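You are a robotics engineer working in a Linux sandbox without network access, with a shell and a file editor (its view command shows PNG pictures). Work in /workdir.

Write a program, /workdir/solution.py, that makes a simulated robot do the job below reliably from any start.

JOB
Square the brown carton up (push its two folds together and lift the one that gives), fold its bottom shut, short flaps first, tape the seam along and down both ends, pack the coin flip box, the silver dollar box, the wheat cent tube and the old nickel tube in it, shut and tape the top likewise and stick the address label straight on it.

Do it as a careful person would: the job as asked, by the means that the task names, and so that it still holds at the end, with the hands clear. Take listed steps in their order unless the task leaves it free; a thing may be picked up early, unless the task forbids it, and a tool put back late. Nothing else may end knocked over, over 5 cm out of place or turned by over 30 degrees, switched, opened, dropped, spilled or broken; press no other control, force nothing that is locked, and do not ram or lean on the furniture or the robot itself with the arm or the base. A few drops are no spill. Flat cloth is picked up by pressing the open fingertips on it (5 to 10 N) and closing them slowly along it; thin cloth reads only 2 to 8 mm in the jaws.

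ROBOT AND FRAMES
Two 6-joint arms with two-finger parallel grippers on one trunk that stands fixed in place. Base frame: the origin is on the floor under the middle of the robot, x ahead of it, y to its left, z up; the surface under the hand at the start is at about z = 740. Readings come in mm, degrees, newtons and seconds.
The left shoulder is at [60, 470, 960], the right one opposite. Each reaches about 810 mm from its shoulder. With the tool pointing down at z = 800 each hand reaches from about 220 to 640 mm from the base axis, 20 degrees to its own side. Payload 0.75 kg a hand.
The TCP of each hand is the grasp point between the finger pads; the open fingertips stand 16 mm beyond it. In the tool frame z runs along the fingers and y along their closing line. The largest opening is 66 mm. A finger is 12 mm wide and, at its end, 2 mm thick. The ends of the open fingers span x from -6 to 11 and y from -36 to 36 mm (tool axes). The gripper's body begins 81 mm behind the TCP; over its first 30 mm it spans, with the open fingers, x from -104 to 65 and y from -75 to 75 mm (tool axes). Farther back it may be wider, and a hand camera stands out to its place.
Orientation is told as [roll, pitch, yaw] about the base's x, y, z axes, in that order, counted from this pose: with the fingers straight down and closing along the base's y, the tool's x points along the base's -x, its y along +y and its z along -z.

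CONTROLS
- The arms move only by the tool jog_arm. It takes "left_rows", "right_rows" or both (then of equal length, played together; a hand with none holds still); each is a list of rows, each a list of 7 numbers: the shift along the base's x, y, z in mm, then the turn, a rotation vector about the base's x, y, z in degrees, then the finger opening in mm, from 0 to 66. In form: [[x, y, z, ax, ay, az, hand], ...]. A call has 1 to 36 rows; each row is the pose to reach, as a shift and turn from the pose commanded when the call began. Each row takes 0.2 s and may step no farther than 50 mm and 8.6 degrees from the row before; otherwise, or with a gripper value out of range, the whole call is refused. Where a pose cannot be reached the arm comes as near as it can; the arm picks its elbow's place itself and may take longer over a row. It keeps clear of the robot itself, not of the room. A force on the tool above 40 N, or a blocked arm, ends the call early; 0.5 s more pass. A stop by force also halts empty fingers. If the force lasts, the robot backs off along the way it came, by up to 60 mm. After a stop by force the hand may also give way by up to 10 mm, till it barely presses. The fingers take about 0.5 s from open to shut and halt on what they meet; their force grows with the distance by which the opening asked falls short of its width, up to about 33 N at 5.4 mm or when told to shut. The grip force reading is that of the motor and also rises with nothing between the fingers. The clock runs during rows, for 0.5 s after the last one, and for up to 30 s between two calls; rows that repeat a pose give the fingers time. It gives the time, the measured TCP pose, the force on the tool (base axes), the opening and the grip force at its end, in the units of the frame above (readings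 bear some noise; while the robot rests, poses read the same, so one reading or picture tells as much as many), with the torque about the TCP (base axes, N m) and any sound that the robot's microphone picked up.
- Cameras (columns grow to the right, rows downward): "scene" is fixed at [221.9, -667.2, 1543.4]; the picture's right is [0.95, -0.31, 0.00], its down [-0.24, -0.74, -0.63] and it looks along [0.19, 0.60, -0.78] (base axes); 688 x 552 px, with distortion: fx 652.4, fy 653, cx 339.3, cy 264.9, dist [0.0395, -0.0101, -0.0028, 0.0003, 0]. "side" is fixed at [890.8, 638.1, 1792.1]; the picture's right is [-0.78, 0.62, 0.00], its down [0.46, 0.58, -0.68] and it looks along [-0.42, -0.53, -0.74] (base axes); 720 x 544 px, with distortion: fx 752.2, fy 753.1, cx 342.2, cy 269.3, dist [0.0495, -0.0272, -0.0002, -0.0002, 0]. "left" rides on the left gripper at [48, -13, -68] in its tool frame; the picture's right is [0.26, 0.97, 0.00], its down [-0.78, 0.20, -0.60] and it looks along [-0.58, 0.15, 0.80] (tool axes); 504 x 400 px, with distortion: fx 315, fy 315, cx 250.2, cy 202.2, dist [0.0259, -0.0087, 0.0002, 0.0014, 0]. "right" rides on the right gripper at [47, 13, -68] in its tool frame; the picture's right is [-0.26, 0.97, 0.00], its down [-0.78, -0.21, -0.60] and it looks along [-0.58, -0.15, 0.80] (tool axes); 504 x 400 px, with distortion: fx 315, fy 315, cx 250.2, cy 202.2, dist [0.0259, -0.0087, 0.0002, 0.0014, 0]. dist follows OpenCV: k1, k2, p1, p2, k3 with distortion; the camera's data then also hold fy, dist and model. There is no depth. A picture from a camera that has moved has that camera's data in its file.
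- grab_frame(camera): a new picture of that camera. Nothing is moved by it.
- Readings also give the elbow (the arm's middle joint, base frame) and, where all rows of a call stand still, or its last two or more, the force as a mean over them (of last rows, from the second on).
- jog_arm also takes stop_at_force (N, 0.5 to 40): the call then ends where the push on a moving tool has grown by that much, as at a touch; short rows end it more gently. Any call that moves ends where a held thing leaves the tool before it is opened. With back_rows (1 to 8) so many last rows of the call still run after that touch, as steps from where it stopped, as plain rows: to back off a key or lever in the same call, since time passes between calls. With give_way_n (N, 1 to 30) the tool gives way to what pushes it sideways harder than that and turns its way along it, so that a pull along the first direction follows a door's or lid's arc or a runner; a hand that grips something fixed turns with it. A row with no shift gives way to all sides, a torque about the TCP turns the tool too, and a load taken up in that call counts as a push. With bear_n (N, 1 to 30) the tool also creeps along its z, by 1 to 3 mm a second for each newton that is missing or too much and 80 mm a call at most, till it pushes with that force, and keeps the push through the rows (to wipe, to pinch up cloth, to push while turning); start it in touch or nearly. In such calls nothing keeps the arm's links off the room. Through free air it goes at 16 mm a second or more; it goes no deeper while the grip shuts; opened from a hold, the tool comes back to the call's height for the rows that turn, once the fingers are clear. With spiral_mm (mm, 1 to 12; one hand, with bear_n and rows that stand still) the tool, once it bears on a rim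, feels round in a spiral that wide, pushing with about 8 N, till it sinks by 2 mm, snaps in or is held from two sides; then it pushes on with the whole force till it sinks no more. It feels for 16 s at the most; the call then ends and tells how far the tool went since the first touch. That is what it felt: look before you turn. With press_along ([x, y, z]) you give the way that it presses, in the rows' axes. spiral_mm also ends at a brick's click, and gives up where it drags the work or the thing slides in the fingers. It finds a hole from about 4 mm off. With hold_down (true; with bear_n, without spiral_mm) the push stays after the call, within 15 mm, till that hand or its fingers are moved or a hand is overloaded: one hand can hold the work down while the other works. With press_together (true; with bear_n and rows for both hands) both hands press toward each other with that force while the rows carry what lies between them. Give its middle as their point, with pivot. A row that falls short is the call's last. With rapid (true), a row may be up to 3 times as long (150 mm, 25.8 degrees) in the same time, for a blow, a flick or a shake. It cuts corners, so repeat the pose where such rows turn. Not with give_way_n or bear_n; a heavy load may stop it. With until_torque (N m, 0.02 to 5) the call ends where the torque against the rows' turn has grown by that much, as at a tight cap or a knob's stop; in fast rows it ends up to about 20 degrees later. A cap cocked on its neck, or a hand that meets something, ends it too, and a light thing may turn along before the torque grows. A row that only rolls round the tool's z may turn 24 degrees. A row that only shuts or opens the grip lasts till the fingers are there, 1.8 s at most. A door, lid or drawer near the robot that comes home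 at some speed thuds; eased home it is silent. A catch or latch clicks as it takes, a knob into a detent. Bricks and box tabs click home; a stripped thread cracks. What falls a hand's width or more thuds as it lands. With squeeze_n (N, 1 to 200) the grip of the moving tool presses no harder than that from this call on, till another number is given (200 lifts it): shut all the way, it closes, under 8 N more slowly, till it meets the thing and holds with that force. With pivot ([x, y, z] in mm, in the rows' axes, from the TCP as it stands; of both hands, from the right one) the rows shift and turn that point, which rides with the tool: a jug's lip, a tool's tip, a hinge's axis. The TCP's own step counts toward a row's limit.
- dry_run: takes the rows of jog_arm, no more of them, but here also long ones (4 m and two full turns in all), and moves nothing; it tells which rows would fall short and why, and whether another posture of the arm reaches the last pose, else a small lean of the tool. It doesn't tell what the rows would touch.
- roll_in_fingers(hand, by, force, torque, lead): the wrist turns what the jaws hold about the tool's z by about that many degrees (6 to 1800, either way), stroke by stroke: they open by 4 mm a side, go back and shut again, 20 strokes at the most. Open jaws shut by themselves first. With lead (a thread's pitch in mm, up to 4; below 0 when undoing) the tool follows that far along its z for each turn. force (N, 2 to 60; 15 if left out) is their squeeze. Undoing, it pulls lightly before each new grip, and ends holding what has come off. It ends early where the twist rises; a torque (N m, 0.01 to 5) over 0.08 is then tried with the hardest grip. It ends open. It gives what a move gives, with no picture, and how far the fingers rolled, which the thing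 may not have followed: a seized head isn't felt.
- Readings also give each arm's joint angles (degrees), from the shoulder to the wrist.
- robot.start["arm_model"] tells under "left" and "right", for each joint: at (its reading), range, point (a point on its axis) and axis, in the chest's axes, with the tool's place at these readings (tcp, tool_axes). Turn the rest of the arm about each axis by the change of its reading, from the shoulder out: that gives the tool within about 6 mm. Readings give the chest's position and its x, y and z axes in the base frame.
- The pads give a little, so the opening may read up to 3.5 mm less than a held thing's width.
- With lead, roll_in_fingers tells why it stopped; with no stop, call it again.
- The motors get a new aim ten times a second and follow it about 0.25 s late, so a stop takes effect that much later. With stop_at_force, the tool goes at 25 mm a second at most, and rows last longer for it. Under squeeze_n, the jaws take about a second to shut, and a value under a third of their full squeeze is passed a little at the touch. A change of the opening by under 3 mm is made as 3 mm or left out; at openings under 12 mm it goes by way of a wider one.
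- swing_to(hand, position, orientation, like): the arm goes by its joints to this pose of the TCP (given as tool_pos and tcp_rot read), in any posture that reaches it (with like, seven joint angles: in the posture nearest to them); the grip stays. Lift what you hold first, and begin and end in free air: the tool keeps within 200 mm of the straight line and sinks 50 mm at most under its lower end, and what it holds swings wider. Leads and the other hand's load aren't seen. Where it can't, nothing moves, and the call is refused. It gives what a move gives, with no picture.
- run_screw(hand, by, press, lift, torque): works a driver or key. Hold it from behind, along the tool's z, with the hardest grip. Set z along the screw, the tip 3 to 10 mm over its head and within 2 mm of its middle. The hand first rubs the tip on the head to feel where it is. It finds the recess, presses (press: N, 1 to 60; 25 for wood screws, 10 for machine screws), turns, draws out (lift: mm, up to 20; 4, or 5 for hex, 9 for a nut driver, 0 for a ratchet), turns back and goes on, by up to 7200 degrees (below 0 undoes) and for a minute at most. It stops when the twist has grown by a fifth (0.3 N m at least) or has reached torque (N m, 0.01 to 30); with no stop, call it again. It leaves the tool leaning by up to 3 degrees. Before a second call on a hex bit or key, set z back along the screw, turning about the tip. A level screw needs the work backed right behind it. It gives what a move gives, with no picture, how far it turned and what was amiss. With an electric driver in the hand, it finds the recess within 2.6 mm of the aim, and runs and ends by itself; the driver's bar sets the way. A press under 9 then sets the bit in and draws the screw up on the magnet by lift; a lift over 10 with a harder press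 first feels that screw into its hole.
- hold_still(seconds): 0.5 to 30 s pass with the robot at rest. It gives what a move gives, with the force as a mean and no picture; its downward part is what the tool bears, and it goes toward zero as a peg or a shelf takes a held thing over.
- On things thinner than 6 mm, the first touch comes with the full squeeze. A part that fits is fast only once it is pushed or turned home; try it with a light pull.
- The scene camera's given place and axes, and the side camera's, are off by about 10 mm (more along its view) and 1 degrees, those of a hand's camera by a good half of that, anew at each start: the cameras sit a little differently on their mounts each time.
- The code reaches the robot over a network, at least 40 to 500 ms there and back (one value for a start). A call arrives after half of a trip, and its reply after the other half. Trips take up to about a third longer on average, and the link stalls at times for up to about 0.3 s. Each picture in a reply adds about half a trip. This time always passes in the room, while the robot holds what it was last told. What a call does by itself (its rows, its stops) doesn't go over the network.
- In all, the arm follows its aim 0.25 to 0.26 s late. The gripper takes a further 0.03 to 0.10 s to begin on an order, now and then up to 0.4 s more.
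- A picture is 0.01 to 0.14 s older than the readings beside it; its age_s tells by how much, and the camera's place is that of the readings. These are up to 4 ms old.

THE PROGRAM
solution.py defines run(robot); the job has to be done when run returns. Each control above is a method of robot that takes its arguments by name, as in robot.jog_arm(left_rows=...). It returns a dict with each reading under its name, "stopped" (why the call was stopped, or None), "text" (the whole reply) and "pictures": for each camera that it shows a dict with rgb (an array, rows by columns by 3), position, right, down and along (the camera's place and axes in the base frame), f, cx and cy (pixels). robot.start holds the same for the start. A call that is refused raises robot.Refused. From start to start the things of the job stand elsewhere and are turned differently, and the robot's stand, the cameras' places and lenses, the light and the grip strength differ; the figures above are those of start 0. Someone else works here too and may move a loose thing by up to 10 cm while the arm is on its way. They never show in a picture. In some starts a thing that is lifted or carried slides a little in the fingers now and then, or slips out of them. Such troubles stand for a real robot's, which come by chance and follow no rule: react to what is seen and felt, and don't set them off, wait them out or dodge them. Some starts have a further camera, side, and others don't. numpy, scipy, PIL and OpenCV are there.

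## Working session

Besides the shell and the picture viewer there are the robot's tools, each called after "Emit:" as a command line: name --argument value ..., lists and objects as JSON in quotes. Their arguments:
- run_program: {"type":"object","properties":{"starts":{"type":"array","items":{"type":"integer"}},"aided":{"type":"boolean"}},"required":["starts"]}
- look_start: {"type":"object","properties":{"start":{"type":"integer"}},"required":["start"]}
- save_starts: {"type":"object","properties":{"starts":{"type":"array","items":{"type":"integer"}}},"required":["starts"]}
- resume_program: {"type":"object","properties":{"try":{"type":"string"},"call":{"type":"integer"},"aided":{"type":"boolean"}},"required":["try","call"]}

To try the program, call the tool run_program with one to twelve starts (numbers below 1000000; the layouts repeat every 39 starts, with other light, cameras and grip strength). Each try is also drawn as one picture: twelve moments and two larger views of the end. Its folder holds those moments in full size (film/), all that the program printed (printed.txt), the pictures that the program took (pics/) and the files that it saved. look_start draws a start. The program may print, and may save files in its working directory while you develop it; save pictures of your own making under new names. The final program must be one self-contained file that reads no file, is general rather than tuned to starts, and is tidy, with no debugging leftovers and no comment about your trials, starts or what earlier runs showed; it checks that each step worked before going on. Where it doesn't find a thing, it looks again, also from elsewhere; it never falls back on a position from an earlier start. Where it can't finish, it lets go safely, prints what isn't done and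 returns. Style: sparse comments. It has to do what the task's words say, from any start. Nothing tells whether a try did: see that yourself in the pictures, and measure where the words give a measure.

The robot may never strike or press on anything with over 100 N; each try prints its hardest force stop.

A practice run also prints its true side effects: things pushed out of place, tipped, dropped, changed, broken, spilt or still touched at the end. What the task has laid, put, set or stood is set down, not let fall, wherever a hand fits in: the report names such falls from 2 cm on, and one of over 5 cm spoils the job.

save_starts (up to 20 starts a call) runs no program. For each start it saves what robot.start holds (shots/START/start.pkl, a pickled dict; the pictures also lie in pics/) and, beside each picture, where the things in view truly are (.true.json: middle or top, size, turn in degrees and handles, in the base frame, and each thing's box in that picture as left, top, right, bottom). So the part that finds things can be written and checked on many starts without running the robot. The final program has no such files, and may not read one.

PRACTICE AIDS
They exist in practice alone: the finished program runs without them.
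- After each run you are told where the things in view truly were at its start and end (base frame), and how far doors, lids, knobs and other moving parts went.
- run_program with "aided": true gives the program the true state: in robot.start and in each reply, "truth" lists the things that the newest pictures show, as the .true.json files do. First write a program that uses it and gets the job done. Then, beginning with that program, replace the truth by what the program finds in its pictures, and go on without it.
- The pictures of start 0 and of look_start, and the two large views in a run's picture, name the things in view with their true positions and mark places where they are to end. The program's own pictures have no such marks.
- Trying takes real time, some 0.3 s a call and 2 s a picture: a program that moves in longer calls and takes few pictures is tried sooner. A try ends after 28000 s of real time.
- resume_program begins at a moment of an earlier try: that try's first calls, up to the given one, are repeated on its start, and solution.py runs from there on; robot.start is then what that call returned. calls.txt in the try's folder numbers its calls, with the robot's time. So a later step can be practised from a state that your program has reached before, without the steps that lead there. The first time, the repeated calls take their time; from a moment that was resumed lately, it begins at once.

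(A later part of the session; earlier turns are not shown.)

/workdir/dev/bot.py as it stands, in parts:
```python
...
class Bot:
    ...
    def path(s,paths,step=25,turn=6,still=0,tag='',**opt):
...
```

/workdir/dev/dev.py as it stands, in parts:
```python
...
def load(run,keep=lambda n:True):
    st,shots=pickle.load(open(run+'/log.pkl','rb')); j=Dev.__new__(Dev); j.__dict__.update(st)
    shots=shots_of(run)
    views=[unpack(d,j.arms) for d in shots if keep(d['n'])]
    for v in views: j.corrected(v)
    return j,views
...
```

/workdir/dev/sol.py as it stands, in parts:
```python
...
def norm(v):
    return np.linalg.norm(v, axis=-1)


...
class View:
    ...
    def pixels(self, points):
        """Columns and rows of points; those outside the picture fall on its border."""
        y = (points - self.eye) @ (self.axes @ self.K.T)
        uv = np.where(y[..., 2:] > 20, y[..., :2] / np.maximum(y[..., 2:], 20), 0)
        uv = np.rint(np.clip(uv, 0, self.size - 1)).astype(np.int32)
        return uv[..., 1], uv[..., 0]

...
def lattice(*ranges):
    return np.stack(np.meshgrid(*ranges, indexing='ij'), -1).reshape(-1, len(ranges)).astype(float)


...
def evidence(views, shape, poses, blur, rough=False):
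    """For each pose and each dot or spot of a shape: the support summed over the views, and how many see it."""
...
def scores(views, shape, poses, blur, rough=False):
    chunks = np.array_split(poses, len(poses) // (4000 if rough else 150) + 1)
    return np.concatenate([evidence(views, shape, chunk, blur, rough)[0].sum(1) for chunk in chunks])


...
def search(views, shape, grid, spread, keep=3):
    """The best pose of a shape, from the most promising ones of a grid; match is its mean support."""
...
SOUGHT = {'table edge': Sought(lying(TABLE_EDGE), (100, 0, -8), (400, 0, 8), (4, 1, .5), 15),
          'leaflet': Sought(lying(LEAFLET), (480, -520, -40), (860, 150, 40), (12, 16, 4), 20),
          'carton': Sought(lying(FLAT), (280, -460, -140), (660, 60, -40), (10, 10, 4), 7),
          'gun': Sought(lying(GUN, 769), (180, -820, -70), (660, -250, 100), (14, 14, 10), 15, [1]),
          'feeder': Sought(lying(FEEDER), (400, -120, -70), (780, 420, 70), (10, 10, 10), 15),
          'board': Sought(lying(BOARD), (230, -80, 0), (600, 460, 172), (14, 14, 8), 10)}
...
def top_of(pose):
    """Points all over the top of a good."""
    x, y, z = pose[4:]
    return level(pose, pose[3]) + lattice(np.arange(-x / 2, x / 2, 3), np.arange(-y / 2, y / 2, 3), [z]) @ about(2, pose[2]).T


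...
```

```bash
cd /workdir && ls runs/118_start200 runs/118_start200/pics | head -70; cat tools/shots.py; cat src/c_fit.py
```

```text
runs/118_start200:
calls.txt
film
film.png
log.pkl
out.txt
pics
printed.txt
rests.pkl
shots.pkl
solution.py

runs/118_start200/pics:
000_left.json
000_left.png
000_right.json
000_right.png
000_scene.json
000_scene.png
000_side.json
000_side.png
007_left.json
007_left.png
008_right.json
008_right.png
009_scene.json
009_scene.png
010_side.json
010_side.png
012_left.json
012_left.png
015_left.json
015_left.png
017_left.json
017_left.png
020_left.json
020_left.png
022_left.json
022_left.png
025_left.json
025_left.png
027_left.json
027_left.png
030_left.json
030_left.png
032_left.json
032_left.png
033_scene.json
033_scene.png
034_side.json
034_side.png
038_right.json
038_right.png
041_right.json
041_right.png
043_right.json
043_right.png
046_right.json
046_right.png
049_right.json
049_right.png
052_right.json
052_right.png
054_right.json
054_right.png
057_right.json
057_right.png
058_scene.json
058_scene.png
059_side.json
"""shots.py run n1 n2 ...: montage of logged pictures"""
import sys; sys.path.insert(0,'/workdir/dev')
import os; os.chdir('/tmp')
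from dev import *
ims=[]
for arg in sys.argv[1:]:
    if 'start' in arg: S=shots_of('/workdir/runs/'+arg); continue
    n,*crop=arg.split(':'); d=min(S,key=lambda d:abs(d['n']-int(n))); im=cv2.imdecode(d['rgb'],1)
    if crop: x,y,w=map(int,crop[0].split(',')); im=im[y:y+w*4//5,x:x+w]
    im=cv2.resize(im,(500,400),interpolation=cv2.INTER_CUBIC); cv2.putText(im,f"{d['n']} {d['name']}",(4,14),0,.5,(255,255,0),1); ims.append(im)
while len(ims)%3: ims.append(0*ims[0])
cv2.imwrite('/workdir/v/a.jpg',np.vstack([np.hstack(ims[i:i+3]) for i in range(0,len(ims),3)])[...,::-1])
# ---------------------------------------------------------------- shapes

# Dots are points on edges with the edge's direction, plates a corner and two sides, spots points by colour.
Part = namedtuple('Part', 'dots plates spots', defaults=(np.zeros((0, 3, 3)), {}))


def line(*corners, pitch=12):
    dots = []
    for a, b in zip(np.array(corners, float), corners[1:]):
        n = max(2, round(norm(b - a) / pitch))
        dots += [(a + (k + 0.5) / n * (b - a), unit(b - a)) for k in range(n)]
    return np.array(dots)


def outline(x, y, z, pitch=12):
    return line(*[(x[i], y[j], z) for i, j in ((0, 0), (1, 0), (1, 1), (0, 1), (0, 0))], pitch=pitch)


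def circle(centre, radius, count):
    return np.array([(centre + radius * heading(a), heading(a + 90)) for a in np.arange(count) * 360 / count])


def lattice(*ranges):
    return np.stack(np.meshgrid(*ranges, indexing='ij'), -1).reshape(-1, len(ranges)).astype(float)


def cuboid(x, y, z, pitch=10):
    low, high = np.transpose([x, y, z]).astype(float)
    sides = np.diag(high - low)
    plates = [(corner, s * sides[i - 1], s * sides[i - 2]) for i in range(3) for corner, s in ((low, 1), (high, -1))]
    uprights = [line((a, b, z[0]), (a, b, z[1]), pitch=pitch) for a in x for b in y]
    return Part(np.vstack([outline(x, y, h, pitch) for h in z] + uprights), np.array(plates))


def lying(part, height=TABLE):
    """The shape of a part that rests on something; its pose is x, y, azimuth and, if given, height."""
    return lambda pose: [(part, np.c_[pose[:, :2], pose[:, 3] if pose.shape[1] > 3 else np.full(len(pose), height)],
                          about(2, pose[:, 2]))]


def evidence(views, shape, poses, blur, rough=False):
    """For each pose and each dot or spot of a shape: the support summed over the views, and how many see it."""
    points, ways, plates, colours = [], [], [], []
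    for part, p, R in shape(poses):
        dots = part.dots[::4 if rough else 1]
        turn = np.swapaxes(R, 1, 2)
        points.append(p[:, None] + dots[:, 0] @ turn)
        ways.append(dots[:, 1] @ turn)
        plates.append(part.plates @ turn[:, None] + vec(1, 0, 0)[:, None] * p[:, None, None])
        colours += [(name, p[:, None] + spots @ turn) for name, spots in part.spots.items()]
    points = np.concatenate(points + [spots for _, spots in colours], 1, dtype=np.float32)
    ways, plates = np.concatenate(ways, 1, dtype=np.float32), np.concatenate(plates, 1, dtype=np.float32)
    opaque = plates.shape[1] and not rough
    if opaque:
        normal = unit(np.cross(plates[:, :, 1], plates[:, :, 2]))
        gauge = np.concatenate([plates[:, :, 1:] / norm(plates[:, :, 1:])[..., None] ** 2, normal[:, :, None]], 2)
        origin = (gauge @ plates[:, :, 0, :, None])
        a, b, h = np.moveaxis(gauge @ np.swapaxes(points, 1, 2)[:, None] - origin, 2, 0)
    support, seen = np.zeros((2,) + points.shape[:2], np.float32)
    n = ways.shape[1]
    for view in views:
        rows, columns = view.pixels(points)
        shown = view.clear[rows, columns]
        if not shown.any():
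            continue
        if opaque:
            ea, eb, eh = np.moveaxis(gauge @ view.eye.astype(np.float32)[:, None] - origin, 2, 0)
            t = h / (h - eh + 1e-6)
            shown = shown * ~((t > 0) & (t < 1) & (abs(h) > 2.2) & (abs(a + t * (ea - a) - 0.5) < 0.51)
                              & (abs(b + t * (eb - b) - 0.5) < 0.51)).any(1)
        d = ways @ (view.axes @ view.K.T).astype(np.float32)
        angle = np.arctan2(d[..., 1] - rows[:, :n] * d[..., 2], d[..., 0] - columns[:, :n] * d[..., 2])
        bins = np.rint(angle * View.BINS / np.pi).astype(int) % View.BINS
        rows, columns = rows >> (blur >= 2), columns >> (blur >= 2)
        values, first = [view.edges(blur)[bins, rows[:, :n], columns[:, :n]]], n
        for name, spots in colours:
            span = slice(first, first + spots.shape[1])
            values.append(view.colour(name, blur)[rows[:, span], columns[:, span]])
            first = span.stop
        support += np.hstack(values) * shown
        seen += shown
    return support, seen


def scores(views, shape, poses, blur, rough=False):
    chunks = np.array_split(poses, len(poses) // (4000 if rough else 150) + 1)
    return np.concatenate([evidence(views, shape, chunk, blur, rough)[0].sum(1) for chunk in chunks])


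def refine(views, shape, pose, spread, blurs=(4, 2, 2, 1, 1, 1, 1)):
    """Climbs to the pose near the given one that the views support best."""
    chance = np.random.default_rng(0)
    mean = pose
    for i, blur in enumerate(blurs):
        steps = chance.normal(size=(120, len(pose))) * (chance.random((120, len(pose))) < 0.6)
        tried = np.vstack([pose, mean, pose + steps * spread * 0.65 ** i])
        score = scores(views, shape, tried, blur)
        order = np.argsort(-score)
        pose, mean = tried[order[0]], tried[order[:6]].mean(0)
    return pose, score.max()


Found = namedtuple('Found', 'pose score match')


def search(views, shape, grid, spread, keep=3):
    """The best pose of a shape, from the most promising ones of a grid; match is its mean support."""
    score, found = scores(views, shape, grid, 4, rough=True), []
    for _ in range(keep):
        seed = grid[score.argmax()]
        found.append(refine(views, shape, seed, vec(*spread)))
        score[(abs(grid - seed) <= 3 * vec(*spread)).all(1)] = -np.inf
    pose, total = max(found, key=lambda f: f[1])
    support, seen = evidence(views, shape, pose[None], 1)
    return Found(pose, total, support.sum() / max(seen.sum(), seen.size / 2))


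def coloured(part, **spots):
    return part._replace(spots={name: np.array(points, float) for name, points in spots.items()})


def flat_carton():
    def at(u, v):
        return u, v, min(12.5, 12.5 + (u + 35) * 0.035)
    edges = [line(at(-185, v), at(-35, v), at(185, v)) for v in (-123, -48, 48, 123)]
    edges += [line(at(u, -123), at(u, 123)) for u in (-184, 184)]
    edges += [line(at(u, 52 * s), at(u, 123 * s), pitch=8) for u in (-38, -32) for s in (-1, 1)]
    return Part(np.vstack(edges))


def tape_gun():
    """Its origin is the middle of the handle, x runs to the roll and z along the roll's axis."""
    handle = cuboid((-55, 73), (-10, 10), (-14, 14))
    hub = vec(128, 24, 25)
    rims = [circle(hub, 55, 28), circle(hub, 38, 24), circle(ROLLER + 25 * Z, 11, 6)]
    return coloured(handle._replace(dots=np.vstack([handle.dots] + rims)),
                    red=np.vstack([lattice(range(-45, 70, 12), [0], [14]), circle(hub, 26, 8)[:, 0]]),
                    orange=circle(hub, 47, 10)[:, 0], black=[ROLLER + 25 * Z])


def overturned_gun():
    """The gun with its side plate up, which covers most of the roll."""
    handle, hub = cuboid((-52, 52), (-10, 10), (-14, 14)), vec(128, -24, 25)
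    plate = line(*[(x, y, 28) for x, y in ((52, 12), (51, -40), (152, -42), (231, 26), (224, 36), (52, 12))])
    return coloured(handle._replace(dots=np.vstack([handle.dots, plate, circle(hub, 55, 28)[16:26], circle(hub, 38, 24)[15:22]])),
                    red=np.vstack([lattice(range(-40, 45, 12), [0], [14]), circle(hub, 29, 16)[11:14, 0]]),
                    orange=circle(hub, 47, 16)[10:15, 0], plain=lattice((110, 140, 170), (-15, 5), [28]))


def gun_head():
    """The roll, the roller and the tape between them."""
    hub, edges = vec(128, 24, 0), []
    for side in (-24 * Z, 24 * Z):
        edges += [circle(hub + side, 55, 36)[24:], circle(ROLLER + side, 13.5, 12),
                  line(vec(177, 49, 0) + side, vec(221, -38, 0) + side, pitch=10)]
    edges += [line(rim - 24 * Z, rim + 24 * Z, pitch=5) for rim in (ROLLER + 13.5 * heading(a) for a in (35, 215, 280))]
    tape = ROLLER + lattice(range(-52, 11, 4), [0], (-20, -7, 7, 20)) @ about(2, 35).T
    beside = ROLLER + np.vstack([lattice((17, 21, 25), [0], range(-21, 22, 6)),
                                 lattice(range(-12, 13, 4), [0], (-32, -28, 28, 32))]) @ about(2, 35).T
    return coloured(Part(np.vstack(edges)), orange=tape, plain=beside)


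def gun_grip(pose):
    """The tool in the gun's axes, once the gun has slid along its handle and dipped in the fingers."""
    return Way(GUN_GRIP.p + pose[..., :1] * X, about(1, -pose[..., 1]) @ GUN_GRIP.R)


def held_gun(p, R):
    def shape(pose):
        grip = gun_grip(pose)
        axes = R @ np.swapaxes(grip.R, 1, 2)
        return [(GUN_HEAD, p - (axes @ grip.p[..., None])[..., 0], axes)]
    return shape


def label_feeder():
    """Its origin is under the middle of the label, x points into the feeder."""
    body = cuboid((-22, 85), (-60, 60), (0, 75), 20)
    return coloured(body._replace(dots=np.vstack([body.dots, outline((-57, 57), (-38, 38), 75, 5)])),
                    white=lattice((-52, -25, 0, 25, 52), (-34, 34), [75]),
                    black=np.vstack([lattice((-20, 10, 40, 70), (-49, 49), [75]), lattice([70], (-20, 20), [75])]))


def parcel(size, **spots):
    """A cuboid good; the spots on its top are given as shares of its length and width."""
    x, y, z = size
    return coloured(cuboid((-x / 2, x / 2), (-y / 2, y / 2), (0, z), 7),
                    **{colour: lattice(along, across, [1]) * size for colour, (along, across) in spots.items()})


def faces(colour, size):
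    """Sizes and parts of a good as it may lie, its usual way first; a tube has a coloured stripe and cap."""
    x, y, z = size
    if x > 3 * y:
        tube = parcel(size, **{colour: (np.linspace(-.4, .4, 8), (-.2, .2))})
        stripe = [line((-.4 * x, s * y, z), (.4 * x, s * y, z), pitch=7) for s in (-.3, .3)]
        return [(size, tube._replace(dots=np.vstack([tube.dots] + stripe))),
                (size, parcel(size, white=(np.linspace(-.4, .25, 6), [0]), **{colour: ((.42, .46), (-.25, 0, .25))}))]
    spots = {colour: (np.linspace(-.4, .4, 4), (-.36, 0, .36))}
    return [(s, parcel(s, **spots)) for s in dict.fromkeys([(x, y, z), (x, z, y), (y, z, x)])]


def leaflet():
    def at(up, across):
        return up / 2, across, up * cos(30)
    return coloured(Part(line(at(0, -210), at(0, 210), at(306, 210), at(306, -210), at(0, -210), pitch=25)),
                    white=[at(up, s) for up in (10, 80, 150, 220, 296) for s in (-202, 202)]
                    + [at(up, s) for up in (8, 298) for s in range(-160, 161, 80)])


def panel(half, length, sides=(-1, 1), end=True):
    """A piece of card that runs along z from a crease on the x axis."""
    edges = [line((s * half, 0, 0), (s * half, 0, length)) for s in sides]
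    edges += [line((-half, 0, length), (half, 0, length))] * end
    return Part(np.vstack(edges), np.array([[(-half, 0, 0), (2 * half, 0, 0), (0, 0, length)]], float))


def taped_lid():
    edges = [line((-111, s, -30), (-111, s, 2), (111, s, 2), (111, s, -30), pitch=8) for s in (-24, 24)]
    return coloured(Part(np.vstack(edges), np.array([[(-110, -75, 0), (220, 0, 0), (0, 150, 0)]], float)),
                    orange=lattice(range(-90, 91, 30), (-16, 16), [2]))


def carton_parts(rim, axes, shear, angles, open_below):
    """Walls and flaps of the squared carton; rim is the middle of its upper creases. Without angles it is taped."""
    parts, across = [(LID, rim, axes)] * (angles is None), about(2, -shear)[..., 0]
    for i, (offset, facing) in enumerate(((110 * X, 180 - shear), (-110 * X, -shear),
                                          (-75 * across, 180 + 0 * shear), (75 * across, 0 * shear))):
        p, R = rim + (axes @ offset[..., None])[..., 0], axes @ about(2, facing)
        down = R @ about(0, 180)
        wall, flap = PANELS[i // 2]
        parts += [(wall, p, down)] + [(flap, p + 96 * down[..., 2], down)] * open_below
        if angles is not None:
            parts.append((flap, p - R[..., 2] * (4 if i < 2 else 0), R @ about(0, -angles[:, i])))
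    return parts


def standing(height, taped):
    """The shape of the carton with its upper creases at a height; its pose is that of a Box."""
    return lambda pose: carton_parts(np.c_[pose[:, :2], np.full(len(pose), height)], about(2, pose[:, 2]),
                                     pose[:, 3], None if taped else pose[:, 4:], height > UPRIGHT)


def rolled(quarters):
    """The shape of the carton with its bottom taped, rolled away from the robot out of standing upside down."""
    def shape(pose):
        axes = about(2, pose[:, 2]) @ about(0, 90 * quarters)
        middle = np.c_[pose[:, :2], np.full(len(pose), TABLE + (86, 76)[quarters % 2])]
        return carton_parts(middle + 85 * axes[..., 2], axes, np.full(len(pose), 90), None, True)
    return shape


def sleeve(pose):
    """The shape of the opened carton on its side; the pose is x, y and azimuth of the wall below, and the shear."""
    axes = about(2, pose[:, 2]) @ about(0, 90) @ about(2, 180)
    middle = np.c_[pose[:, :2], np.full(len(pose), TABLE + 2)] - 75 * (axes @ about(2, pose[:, 3]))[..., 0]
    return carton_parts(middle + 48 * axes[..., 2], axes, 180 - pose[:, 3], np.zeros((len(pose), 4)), True)


def wall_and_flap(half):
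    wall = panel(half, 96, sides=[1])
    return wall._replace(dots=np.vstack([wall.dots, line((-half, 0, 0), (half, 0, 0))])), panel(half - 3, 75)


UPSIDE_DOWN, UPRIGHT = 912.0, 838.0  # heights of the upper creases
ROLLER = vec(233, -31.5, 0)
GUN_GRIP = Way(vec(53, 0, 0), leaning(0, 0, 180))  # the tool in the gun's axes
PANELS = wall_and_flap(75), wall_and_flap(110)
FLAT, LID, GUN, GUN_HEAD, FEEDER, LEAFLET = flat_carton(), taped_lid(), tape_gun(), gun_head(), label_feeder(), leaflet()
LABEL = coloured(Part(outline((-57, 57), (-38, 38), 0, 6)), white=lattice((-52, -25, 0, 25, 52), (-34, 34), [0]))
BOARD = coloured(Part(outline((-105, 105), (-80, 80), 8)), green=outline((-99, 99), (-74, 74), 8, 30)[:, 0])
TABLE_EDGE = Part(line((0, -600, 0), (0, 300, 0), pitch=8))
GOODS = {'coin flip box': ('yellow', (70, 54, 40)), 'silver dollar box': ('purple', (54, 54, 26)),
         'wheat cent tube': ('red', (85, 28, 28)), 'old nickel tube': ('blue', (85, 28, 28))}
```

View /workdir/runs/118_start200/film.png

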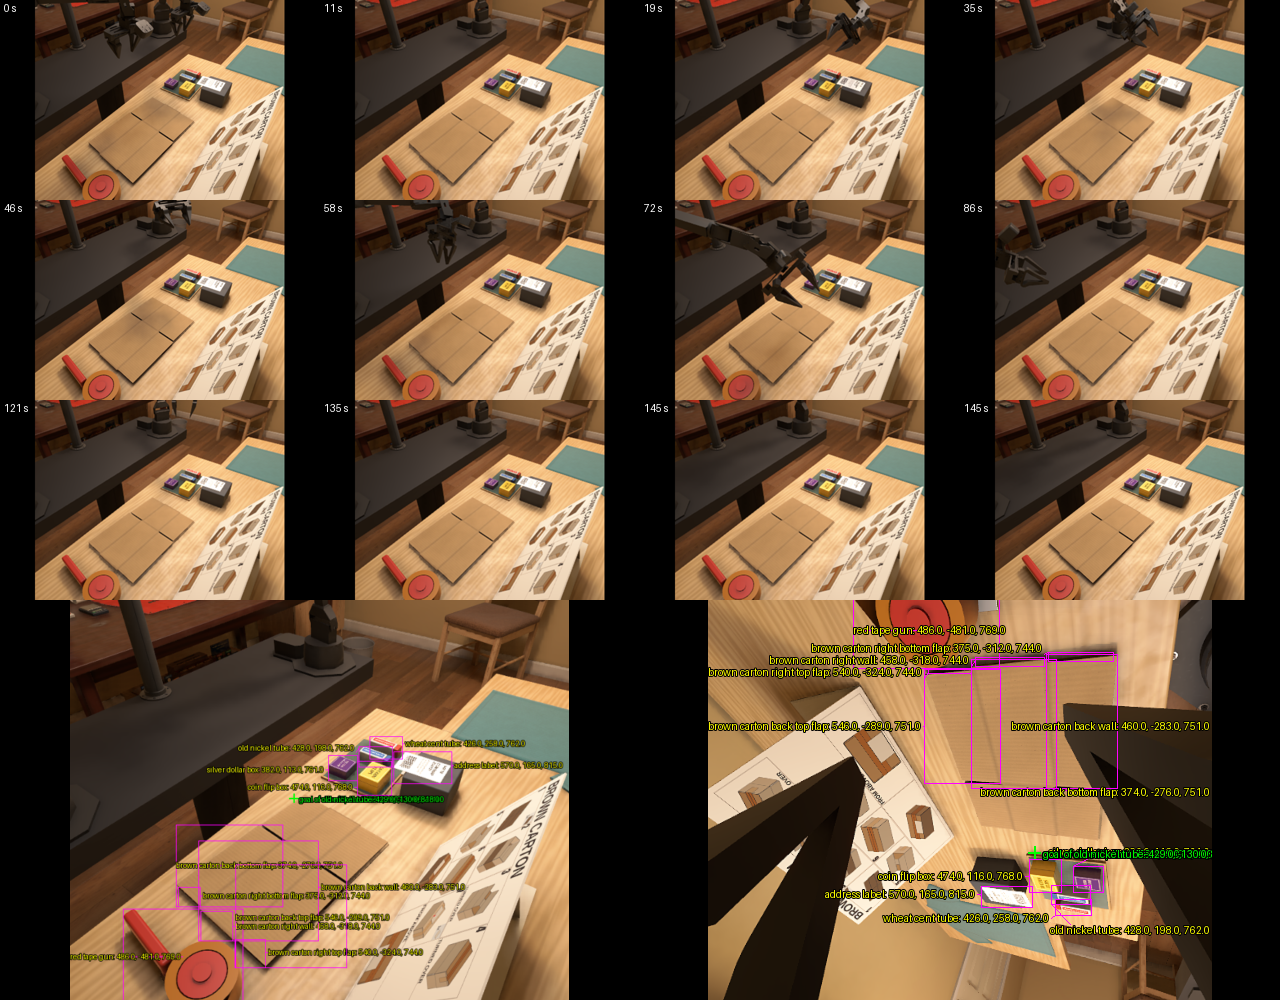

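```bash
cd /workdir && cat src/b_see.py | sed -n 1,110p; cat dev/dev.py
```

```text
# ---------------------------------------------------------------- cameras

class View:
    """An undistorted picture, where it was taken from, and where the arms were."""

    BINS = 12

    def __init__(self, name, picture, rig):
        self.name = name
        self.K = np.array([[picture['f'], 0, picture['cx']], [0, picture.get('fy', picture['f']), picture['cy']], [0, 0, 1]])
        self.rgb = cv2.undistort(np.ascontiguousarray(picture['rgb']), self.K, vec(*picture.get('dist', [0] * 5)))
        self.size = vec(*self.rgb.shape[1::-1])
        self.arm = next((arm for arm in rig.arms if arm.name == name), None)
        self.postures = {arm: (arm.read, arm.opening) for arm in rig.arms}
        u, _, v = np.linalg.svd(np.stack([picture[k] for k in ('right', 'down', 'along')], 1))
        self.base = self.arm.read_pose if self.arm else (vec(*picture['position']), np.eye(3))
        self.mount = (picture['position'] - self.base[0]) @ self.base[1], self.base[1].T @ u @ v
        self.eye, self.axes = self.placed(np.zeros(12))
        self.wood = vec(190, 145, 100)
        self.cache = {}

    def placed(self, fix):
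        """The camera's pose, given six joint offsets and the shift and turn of its mount."""
        p, R = self.arm.links(self.postures[self.arm][0] + fix[:6])[:2] if self.arm else self.base
        return p + R @ (self.mount[0] + fix[6:9]), R @ turned(fix[9:]) @ self.mount[1]

    def pixels(self, points):
        """Columns and rows of points; those outside the picture fall on its border."""
        y = (points - self.eye) @ (self.axes @ self.K.T)
        uv = np.where(y[..., 2:] > 20, y[..., :2] / np.maximum(y[..., 2:], 20), 0)
        uv = np.rint(np.clip(uv, 0, self.size - 1)).astype(np.int32)
        return uv[..., 1], uv[..., 0]

    @property
    def clear(self):
        """Pixels that no arm covers."""
        if 'clear' not in self.cache:
            mask = np.zeros(self.rgb.shape[:2], np.uint8)
            mask[6:-6, 6:-6] = 1
            for arm, (read, opening) in self.postures.items():
                if arm is self.arm:
                    p, R = arm.links(read + arm.offset)[:2]
                    for s in (-1, 1):
                        corners = [(x, s * (opening / 2 + y), z) for xs, ys, z in FINGER_OUTLINE for x in xs for y in ys]
                        y = (p + np.array(corners) @ R.T - self.eye) @ (self.axes @ self.K.T)
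                        cv2.fillConvexPoly(mask, cv2.convexHull((y[:, :2] / np.maximum(y[:, 2:], 3)).astype(np.int32)), 0)
                    continue
                centres, radii = arm.balls(read + arm.offset, opening, loaded=False)
                for y, r in zip((centres - self.eye) @ (self.axes @ self.K.T), radii):
                    if y[2] > r:
                        cv2.circle(mask, (y[:2] / y[2]).astype(int).tolist(), int(r * self.K[0, 0] / y[2]), 0, -1)
            self.cache['clear'] = cv2.erode(mask, np.ones((5, 5)))
        return self.cache['clear']

    def edges(self, blur):
        """How much more clearly than usual an edge runs through each pixel, in each of BINS directions."""
        if blur not in self.cache:
            image = cv2.GaussianBlur(np.log(self.rgb + np.float32(20)), (0, 0), 0.9) @ CONTRASTS
            gx, gy = (cv2.Sobel(image, cv2.CV_32F, 1 - i, i, scale=1 / 8) for i in (0, 1))
            xx, xy, yy = (gx * gx).sum(2), (gx * gy).sum(2), (gy * gy).sum(2)
            normals = [(float(sin(a)), float(cos(a))) for a in np.arange(self.BINS) * 180 / self.BINS]
            across = [np.sqrt(np.maximum(s * s * xx - 2 * s * c * xy + c * c * yy, 0)) for s, c in normals]
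            grain, maps = np.median(across[0]), []
            for i, e in enumerate(across):
                sharp = np.maximum(e - 1.5 * across[i - self.BINS // 2] - 0.6 * cv2.GaussianBlur(e, (0, 0), 3) - 0.5 * grain, 0)
                sharp = 100 * sharp / (sharp + 0.008)
                maps.append((sharp - cv2.blur(sharp, (25, 25)) - 2) * self.clear)
            self.cache.update({b: np.array([blurred(m * b ** 0.5, b) for m in maps]) for b in (1, 2, 4)})
        return self.cache[blur]

    def colour(self, name, blur):
        """How much of a colour there is round each pixel, from -25 to 75."""
        if (name, blur) not in self.cache:
            smooth = cv2.GaussianBlur(self.rgb, (0, 0), 0.8) / self.wood.astype(np.float32)
            mask = (COLOURS[name](*np.moveaxis(smooth, 2, 0)) * np.float32(100) - 25) * self.clear
            self.cache[name, blur] = blurred(mask, blur + 0.5)
        return self.cache[name, blur]


def blurred(image, blur):
    """A blurred map as bytes, and at half size from a blur of 2 on."""
    if blur >= 2:
        image, blur = cv2.resize(image, [(n + 1) // 2 for n in image.shape[::-1]], interpolation=cv2.INTER_AREA), blur / 2
    return np.clip(np.rint(cv2.GaussianBlur(image, (0, 0), blur)), -127, 127).astype(np.int8)


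FINGER_OUTLINE = (((-7, 9), (-1, 3), 17), ((-13, 15), (-1, 9), -10), ((-31, 33), (-1, 23), -50))
CONTRASTS = np.array([[.33, 1, .5], [.34, -1, .5], [.33, 0, -1]], np.float32)
# Red, green and blue are taken relative to those of the table.
COLOURS = {'yellow': lambda r, g, b: (g > 1.15 * b) & (g > 0.97 * r) & (g > 0.55),
           'purple': lambda r, g, b: (b > 1.6 * g) & (r > 0.97 * g) & (b > 0.5),
           'blue': lambda r, g, b: (b > 2.25 * r) & (b > 1.5 * g) & (g > 1.15 * r) & (b > 0.6),
           'red': lambda r, g, b: (r > 1.4 * g) & (b > 0.85 * g) & (b < 1.9 * g) & (r > 0.45),
           'orange': lambda r, g, b: (r > 1.15 * g) & (b < 0.75 * g) & (r > 0.35),
           'plain': lambda r, g, b: ~COLOURS['orange'](r, g, b),
           'white': lambda r, g, b: (b > 1.3 * r) & (r > 0.75) & (g > r),
           'green': lambda r, g, b: (g > 1.15 * r) & (b < 1.35 * g) & (g < 0.95),
           'black': lambda r, g, b: (r < 0.55) & (g < 0.65)}


def feature_tracks(views):
    """Points seen in three or more views, as arrays of view, point and ray."""
    sift = cv2.SIFT_create(1500, contrastThreshold=0.015)
    rays, marks = [], []
    for view in views:
        keys, d = sift.detectAndCompute(cv2.cvtColor(view.rgb, cv2.COLOR_RGB2GRAY), view.clear)
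        rays.append((np.array([k.pt for k in keys]) - 0.25 - view.K[:2, 2]) / np.diag(view.K)[:2])
        marks.append(np.sqrt(d / d.sum(1, keepdims=True)))
    parent = {}

"""development harness: logging, saving and resuming"""
import sys,pickle,os,time,cv2,numpy as np
sys.path.insert(0,'/workdir/dev')
import sol
from sol import *
np.set_printoptions(precision=1,suppress=True,linewidth=170)
OUT=open('out.txt','a',buffering=1)
def say(*a,**k): print(*a,file=OUT,**k)
sol.say=say
def pack(v):
    d=dict(v.__dict__); d['cache']={}; d['rgb']=cv2.imencode('.png',v.rgb)[1]; d['arm']=v.arm and v.arm.name; d['postures']={a.name:x for a,x in v.postures.items()}; return d
def unpack(d,arms):
    v=View.__new__(View); v.__dict__.update(d); v.rgb=cv2.imdecode(d['rgb'],1); A={a.name:a for a in arms}; v.arm=A.get(d['arm']); v.postures={A[n]:x for n,x in d['postures'].items()}; v.cache={}; return v
class Dev(Job):
    n=0; t=0; truth={}; times={}
    def __init__(s,robot):
        super().__init__(robot); s.truth={}; s.shots=[]; s.cases=[]; s.note(robot.start)
    def note(s,r):
        for t in r.get('truth') or []: s.truth[t['name']]=dict(t,n=s.n)
        s.t=r.get('t',s.t)
    def call(s,control,**k):
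        s.n+=1
        t0,t1=time.time(),s.t
        try: r=super().call(control,**k)
        except Exception as e: say(f'#{s.n} EXC',control,e); s.n-=0; raise
        s.note(r); s.reply=r
        s.times[control]=s.times.get(control,0)+vec(1,time.time()-t0,s.t-t1,len(k.get('left_rows') or k.get('right_rows') or ())*.2)
        if 'left_tool_pos' in r: s.last={k:v for k,v in r.items() if k not in('pictures','truth')}
        for a in s.arms:
            if norm(vec(*r.get(a.name+'_contact_force',[0])))>29 and control!='grab_frame': say(f'#{s.n} F{a.name[0]}%.0f'%norm(vec(*r[a.name+'_contact_force'])),end=' ')
        if r.get('stopped'): say(f'#{s.n} STOP',r['stopped'][:150])
        x=[l for l in r.get('text','').split('\n') if l and not l.startswith(('left_','right_','t:','chest','left joints','right joints','stopped','stops so far','heard'))]
        if x and control!='grab_frame': say(f'#{s.n} TEXT',*[l[:200] for l in x])
        if s.watch and control!='grab_frame': s.peek(*[a for a in s.arms if a.name+'_rows' in k])
        return r
    def check(s,reply,arms):
        with open('rests.pkl','ab') as f:
            for a in arms: pickle.dump(dict(n=s.n,arm=a.name,goal=a.goal,sense=a.sense,push=a.push,sent=a.sent,read=a.read,offset=a.offset,held=len(a.held),rows=reply.get('heard'),err=a.pose[0]-a.way.p),f)
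        super().check(reply,arms)
    watch=()
    def peek(s,*arms):
        n=s.n; T={}
        for c in s.watch:
            r=s.call('grab_frame',camera=c); T.update({t['name']:t for t in r.get('truth') or []})
            cv2.imwrite(f'w_{n:04d}_{c}.jpg',r['pictures'][c]['rgb'][...,::-1])
        c=T.get('brown carton')
        say(f'#{n}',*[f"{a.name[0]} {a.pose[0]} w{a.opening:.1f} F{vec(*s.last[a.name+'_contact_force'])}" for a in arms],c and (c['centre'],c['yaw'],c['tilt']),' '.join(''.join(w[0] for w in k.split()[2:-1])+'%.0f'%t['now'] for k,t in T.items() if k.endswith(('flap','wall'))))
    def picture(s,name):
        v=super().picture(name); v.n=s.n; v.truth=s.reply.get('truth'); s.shots.append({'n':v.n}); f=open('shots.pkl','ab'); pickle.dump(pack(v),f); f.close(); return v
    def state(s): return {k:v for k,v in s.__dict__.items() if k not in('robot','shots','reply','views') and not callable(v)}
    def fresh(s,views): return {t['name']:t for v in views for t in v.truth or []}
    def recognise(s,name,views,reach=None):
        t0=time.time(); seek=s.seek; got=[]; s.seek=lambda *a:got.append(seek(*a)) or got[0]
        try: ok=super().recognise(name,views,reach)
        finally: del s.seek
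        f=got[0]; tr=true_pose(name,s.fresh(views)); e=''
        if tr is not None: e=f.pose[:len(tr)]-tr; e[2]=wrap(e[2],90 if 'dollar' in name else 180 if name in GOODS or name=='board' else 360)
        s.cases.append(('thing',name,[v.n for v in views],f,tr))
        say(f'#{s.n} {name}',f.pose,'m%.0f'%f.match,'err',e,'' if ok else 'MISSED'); return ok
    def see_box(s,expected,arms=None,**k):
        n=s.n
        try: V=super().see_box(expected,arms,**k)
        except Failed: say(f'#{s.n} box MISSED',sol.LAST.pose,'m%.0f'%sol.LAST.match,s.truth.get('brown carton')); raise
        finally: s.cases.append(('box',expected,[v['n'] for v in s.shots if v['n']>n],k))
        say(f'#{s.n} box',s.box.pose,'m%.0f'%sol.LAST.match,box_error(s.box,s.fresh(V))); return V
    def see_roll(s):
        n=s.n
        try: super().see_roll()
        finally: say(f'#{s.n} roll',s.quarters,s.box.pose,'m%.0f'%sol.LAST.match,box_error(s.box,{k:t for k,t in s.truth.items() if t['n']>n}))
    def see_carton(s,**k):
        n=s.n; near=s.sleeve
        try: return super().see_carton(**k)
        finally:
            s.cases.append(('sleeve',near,[v['n'] for v in s.shots if v['n']>n])); T={k:t for k,t in s.truth.items() if t['n']>n}
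            say(f'#{s.n} sleeve',s.sleeve,'true m%.0f'%sol.LAST.match,*[(T[k]['centre'],T[k]['yaw'],T[k]['tilt']) for k in T if k=='brown carton'],*[T[k]['now'] for k in T if k.endswith('wall')])
    def go(s,first=0,last=99):
        try:
            for i,(_,step) in enumerate(s.steps()):
                if first<=i<=last:
                    t0=time.time(); step(); s.save(str(i)); say(f'== {i} {step.__name__} done, real {time.time()-t0:.0f}')
        except Exception:
            import traceback; say(traceback.format_exc()[-700:])
        finally: s.dump(); say('doubts',s.doubts,'times',{k:np.round(v).tolist() for k,v in s.times.items()})
    def save(s,name):
        pickle.dump(s.state(),open(f'st_{name}.pkl','wb')); say('SAVED',name,'call',s.n,'t',s.t,end=' ') 
    def grip(s,arm,width,**k):
        r=super().grip(arm,width,**k)
        if width==0 and r>6: say(f'  grip {arm.name[0]} {r:.1f} {s.last[arm.name+"_finger_force"]}N',end=' ')
        return r
    def see_gun(s):
        f=super().see_gun(); t=s.truth.get('red tape gun'); say('   true gun tilt',t and (t['tilt'],s.n-t['n'])); return f
    def run_tape(s,grip,first):
        s.tape_args=grip,first; s.save('t%d'%s.n); say()
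        return super().run_tape(grip,first)
    def dump(s): pickle.dump((s.state(),s.shots),open('log.pkl','wb'))
def shots_of(run):
    if not os.path.exists(run+'/shots.pkl'): return pickle.load(open(run+'/log.pkl','rb'))[1]
    f=open(run+'/shots.pkl','rb'); shots=[]
    while f.peek(1): shots.append(pickle.load(f))
    return shots
def load(run,keep=lambda n:True):
    st,shots=pickle.load(open(run+'/log.pkl','rb')); j=Dev.__new__(Dev); j.__dict__.update(st)
    shots=shots_of(run)
    views=[unpack(d,j.arms) for d in shots if keep(d['n'])]
    for v in views: j.corrected(v)
    return j,views
class Fake:
    """stands in for the robot: goes where it is told"""
    Refused=RuntimeError
    def __init__(s,n): s.start=pickle.load(open(f'/workdir/shots/{n}/start.pkl','rb'))
def resume(robot,run,name):
    j=Dev.__new__(Dev); j.__dict__.update(pickle.load(open(f'/workdir/runs/{run}/st_{name}.pkl','rb'))); j.__dict__.setdefault("excuses",{}); j.robot=robot; j.shots=[]; j.cases=[]; j.note(robot.start); j.reply=robot.start
    for a in j.arms: a.take(robot.start); a.__dict__.setdefault('trim',np.zeros(6)); a.__dict__.setdefault('idle',True); a.__dict__.setdefault('in_step',True)
    return j
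def true_flat(j):
    T={k:t for k,t in j.truth.items() if t['n']==j.n}
    if 'brown carton' in T: t=T['brown carton']; return vec(*t['centre'][:2],t['yaw'])
    t=T['brown carton back wall']; c=np.array(t['centre']); a=unit(level(np.array(t['pivot'])-c)); return vec(*(c-150*a)[:2],azimuth_of(a))

_search=sol.search
def search_(*a,**k): sol.LAST=_search(*a,**k); return sol.LAST
sol.search=search_
def true_pose(name,T):
    def tr(n,d=0,dyaw=0,key='centre'):
        if n in T: t=T[n]; return vec(*(np.reshape(t[key],-1)+d*heading(t['yaw']+dyaw))[:2],t['yaw']+dyaw)
    if name in GOODS: return np.r_[tr(name,0,90*('tube' in name)),T[name]['foot_top_z'][0]] if name in T else None
    return {'carton':lambda:tr('brown carton',75),'gun':lambda:tr('red tape gun',key='handles'),'feeder':lambda:tr('address label',0,90),'board':lambda:tr('goods board'),'leaflet':lambda:tr('carton leaflet',-95,90)}.get(name,lambda:None)()
def box_error(b,T):
    o={}
    for k,t in T.items():
        if k.endswith(('bottom' if b.height>UPRIGHT else 'top')+' flap'):
            n=min(('left','right','near','far'),key=lambda n:norm(getattr(b,n).hinge-t['pivot'])); f=getattr(b,n); d=f.hinge-t['pivot']
            o[n]=f"{n[0]}{t['now']:.0f}({d@b.along:.0f},{d@b.across:.0f},{d[2]:.0f})"
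    return 'true '+' '.join(o[n] for n in('left','right','near','far') if n in o)
```

```bash
cd /workdir && python3 tools/shots.py 118_start200 7 12 15 17 20 22 25 27 30
```

```text
(no output)
```

View /workdir/v/a.jpg

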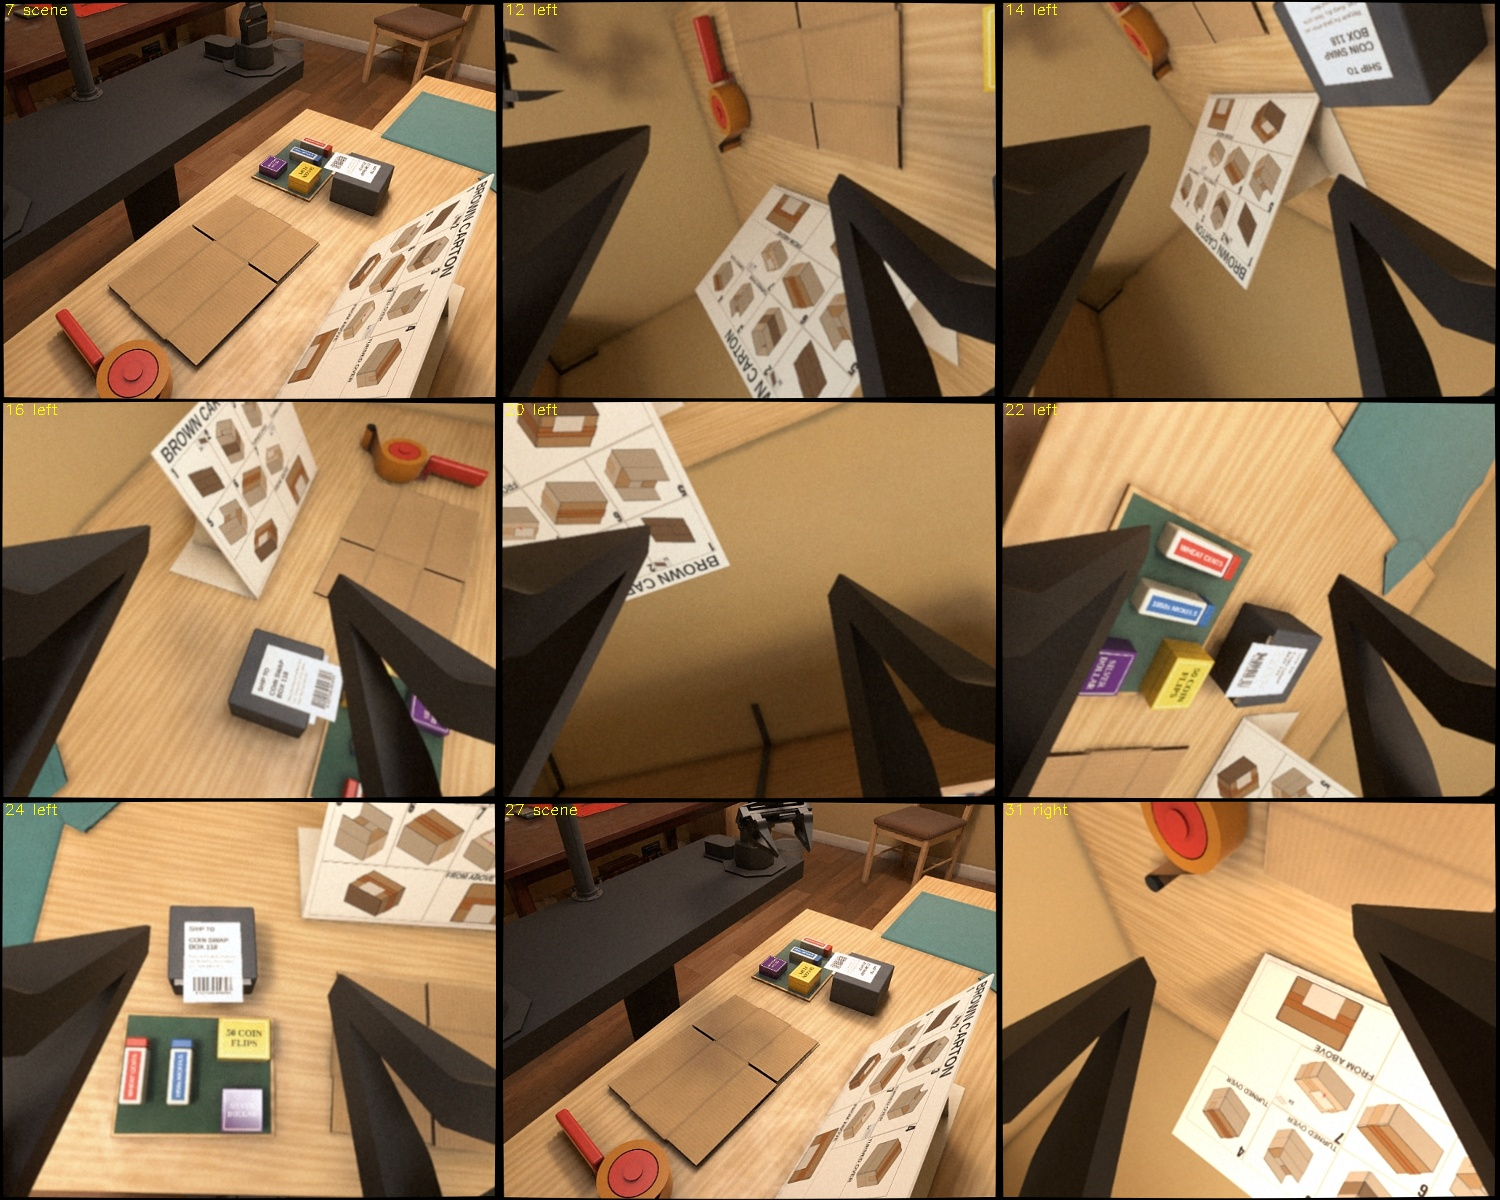

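```bash
cd /workdir && cat > /tmp/t1.py <<'E'
import sys; sys.path.insert(0,'/workdir/dev')
import os; os.chdir('/tmp')
from dev import *
j,V=load('/workdir/runs/118_start200',lambda n:n<=48)
name='wheat cent tube'
sh=SOUGHT[name].shape
for p in ([420,257,2,748],[421,258,1,747]):
    f=search(V,sh,np.array([p],float),(3,3,3,2),keep=1); print(f)
f=search(V,sh,np.array([[239.9,358.7,88.1,744.6]]),(3,3,3,2),keep=1); print(f)
pose=search(V,sh,np.array([[420,257,2,748.]]),(3,3,3,2),keep=1).pose
for v in V:
    s,n=evidence([v],sh,pose[None],1)
    if n.sum(): 
        pts=top_of(np.r_[pose,85,28,28]); px=v.pixels(pts)
        rel=(cv2.GaussianBlur(v.rgb,(0,0),.8)/v.wood)[px]
        k=np.argsort(-rel[:,0]/rel[:,1])[:20]
        print(v.n,v.name,'edge %.0f'%(s[0,:-16].sum()/max(1,n[0,:-16].sum())),int(n[0,:-16].sum()),'col %.0f'%(s[0,-16:].sum()/max(1,n[0,-16:].sum())),np.round(100*rel[k].mean(0)),v.wood)
S=SOUGHT[name]; low,high,step=np.array([S.low,S.high,S.step],float)
g=lattice(*map(np.arange,low,high+step/2,step)); sc=scores(V,sh,g,4,rough=True); o=np.argsort(-sc)[:15]; print(np.c_[g[o],sc[o]])
k=norm(g[:,:2]-pose[:2])<15; print(sc[k].max(),(sc>sc[k].max()).sum())
print({k:np.round(v,1) for k,v in j.fixes.items()})
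E
python3 /tmp/t1.py
```

```text
Found(pose=array([420.7, 257.7,   1.7, 747. ]), score=np.float32(17834.0), match=np.float32(15.657595))
Found(pose=array([421.9, 257.3,   1.6, 746.7]), score=np.float32(17708.0), match=np.float32(15.560633))
Found(pose=array([239.8, 359. ,  85.6, 744.9]), score=np.float32(3195.0), match=np.float32(11.09375))
5 left edge 32 72 col 31 [110.  58.  73.] [175. 132.  87.]
6 right edge 12 79 col -21 [88. 60. 63.] [240. 179. 120.]
7 scene edge 1 80 col -25 [127. 133. 135.] [189. 139.  90.]
8 side edge 26 64 col -3 [107.  56.  60.] [181. 129.  85.]
18 left edge 28 79 col 28 [109.  58.  71.] [175. 132.  87.]
22 left edge 33 79 col 50 [130.  64.  73.] [175. 132.  87.]
24 left edge 30 71 col 18 [124.  81. 103.] [175. 132.  87.]
27 scene edge 1 80 col -25 [128. 138. 144.] [189. 139.  90.]
28 side edge 27 63 col -13 [123.  68.  75.] [181. 129.  85.]
43 right edge 21 46 col -25 [93. 63. 69.] [240. 179. 120.]
45 right edge 23 65 col -17 [97. 58. 64.] [240. 179. 120.]
46 scene edge 1 80 col -25 [128. 134. 137.] [189. 139.  90.]
47 side edge 23 80 col -4 [107.  55.  60.] [181. 129.  85.]
[[ 228.  444.   80.  745. -894.]
 [ 240.  408.   80.  745. -895.]
 [ 228.  420.   80.  745. -902.]
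 [ 228.  384.   80.  745. -912.]
 [ 228.  456.   80.  745. -915.]
 [ 228.  396.   80.  745. -916.]
 [ 228.  408.   80.  745. -917.]
 [ 228.  360.   80.  745. -921.]
 [ 228.  372.   80.  745. -924.]
 [ 228.  432.   80.  745. -942.]
 [ 240.  348.   80.  745. -944.]
 [ 240.  384.   80.  745. -956.]
 [ 228.  348.   80.  745. -956.]
 [ 240.  372.   80.  745. -960.]
 [ 240.  360.   80.  745. -962.]]
-1718.0 1362
{'left': array([  0.1,   0.1,  -0.3,  -0.7,   1.6,  -1. ,  10.2,  -1.7, -14.4,  -0.6,   0.1,  -0.1]), 'right': array([-1.2, -0. ,  0.2,  2.9,  1.9,  2.1, -1.3,  0.9, -5.4,  0.5,  0.1,  0.3]), 'scene': array([ 0.,  0.,  0.,  0.,  0.,  0., -0.,  0., -0.,  0.,  0.,  0.]), 'side': array([ 0. ,  0. ,  0. ,  0. ,  0. ,  0. , -3. ,  2.5,  2.3,  0.4,  0.1, -0.1])}
```

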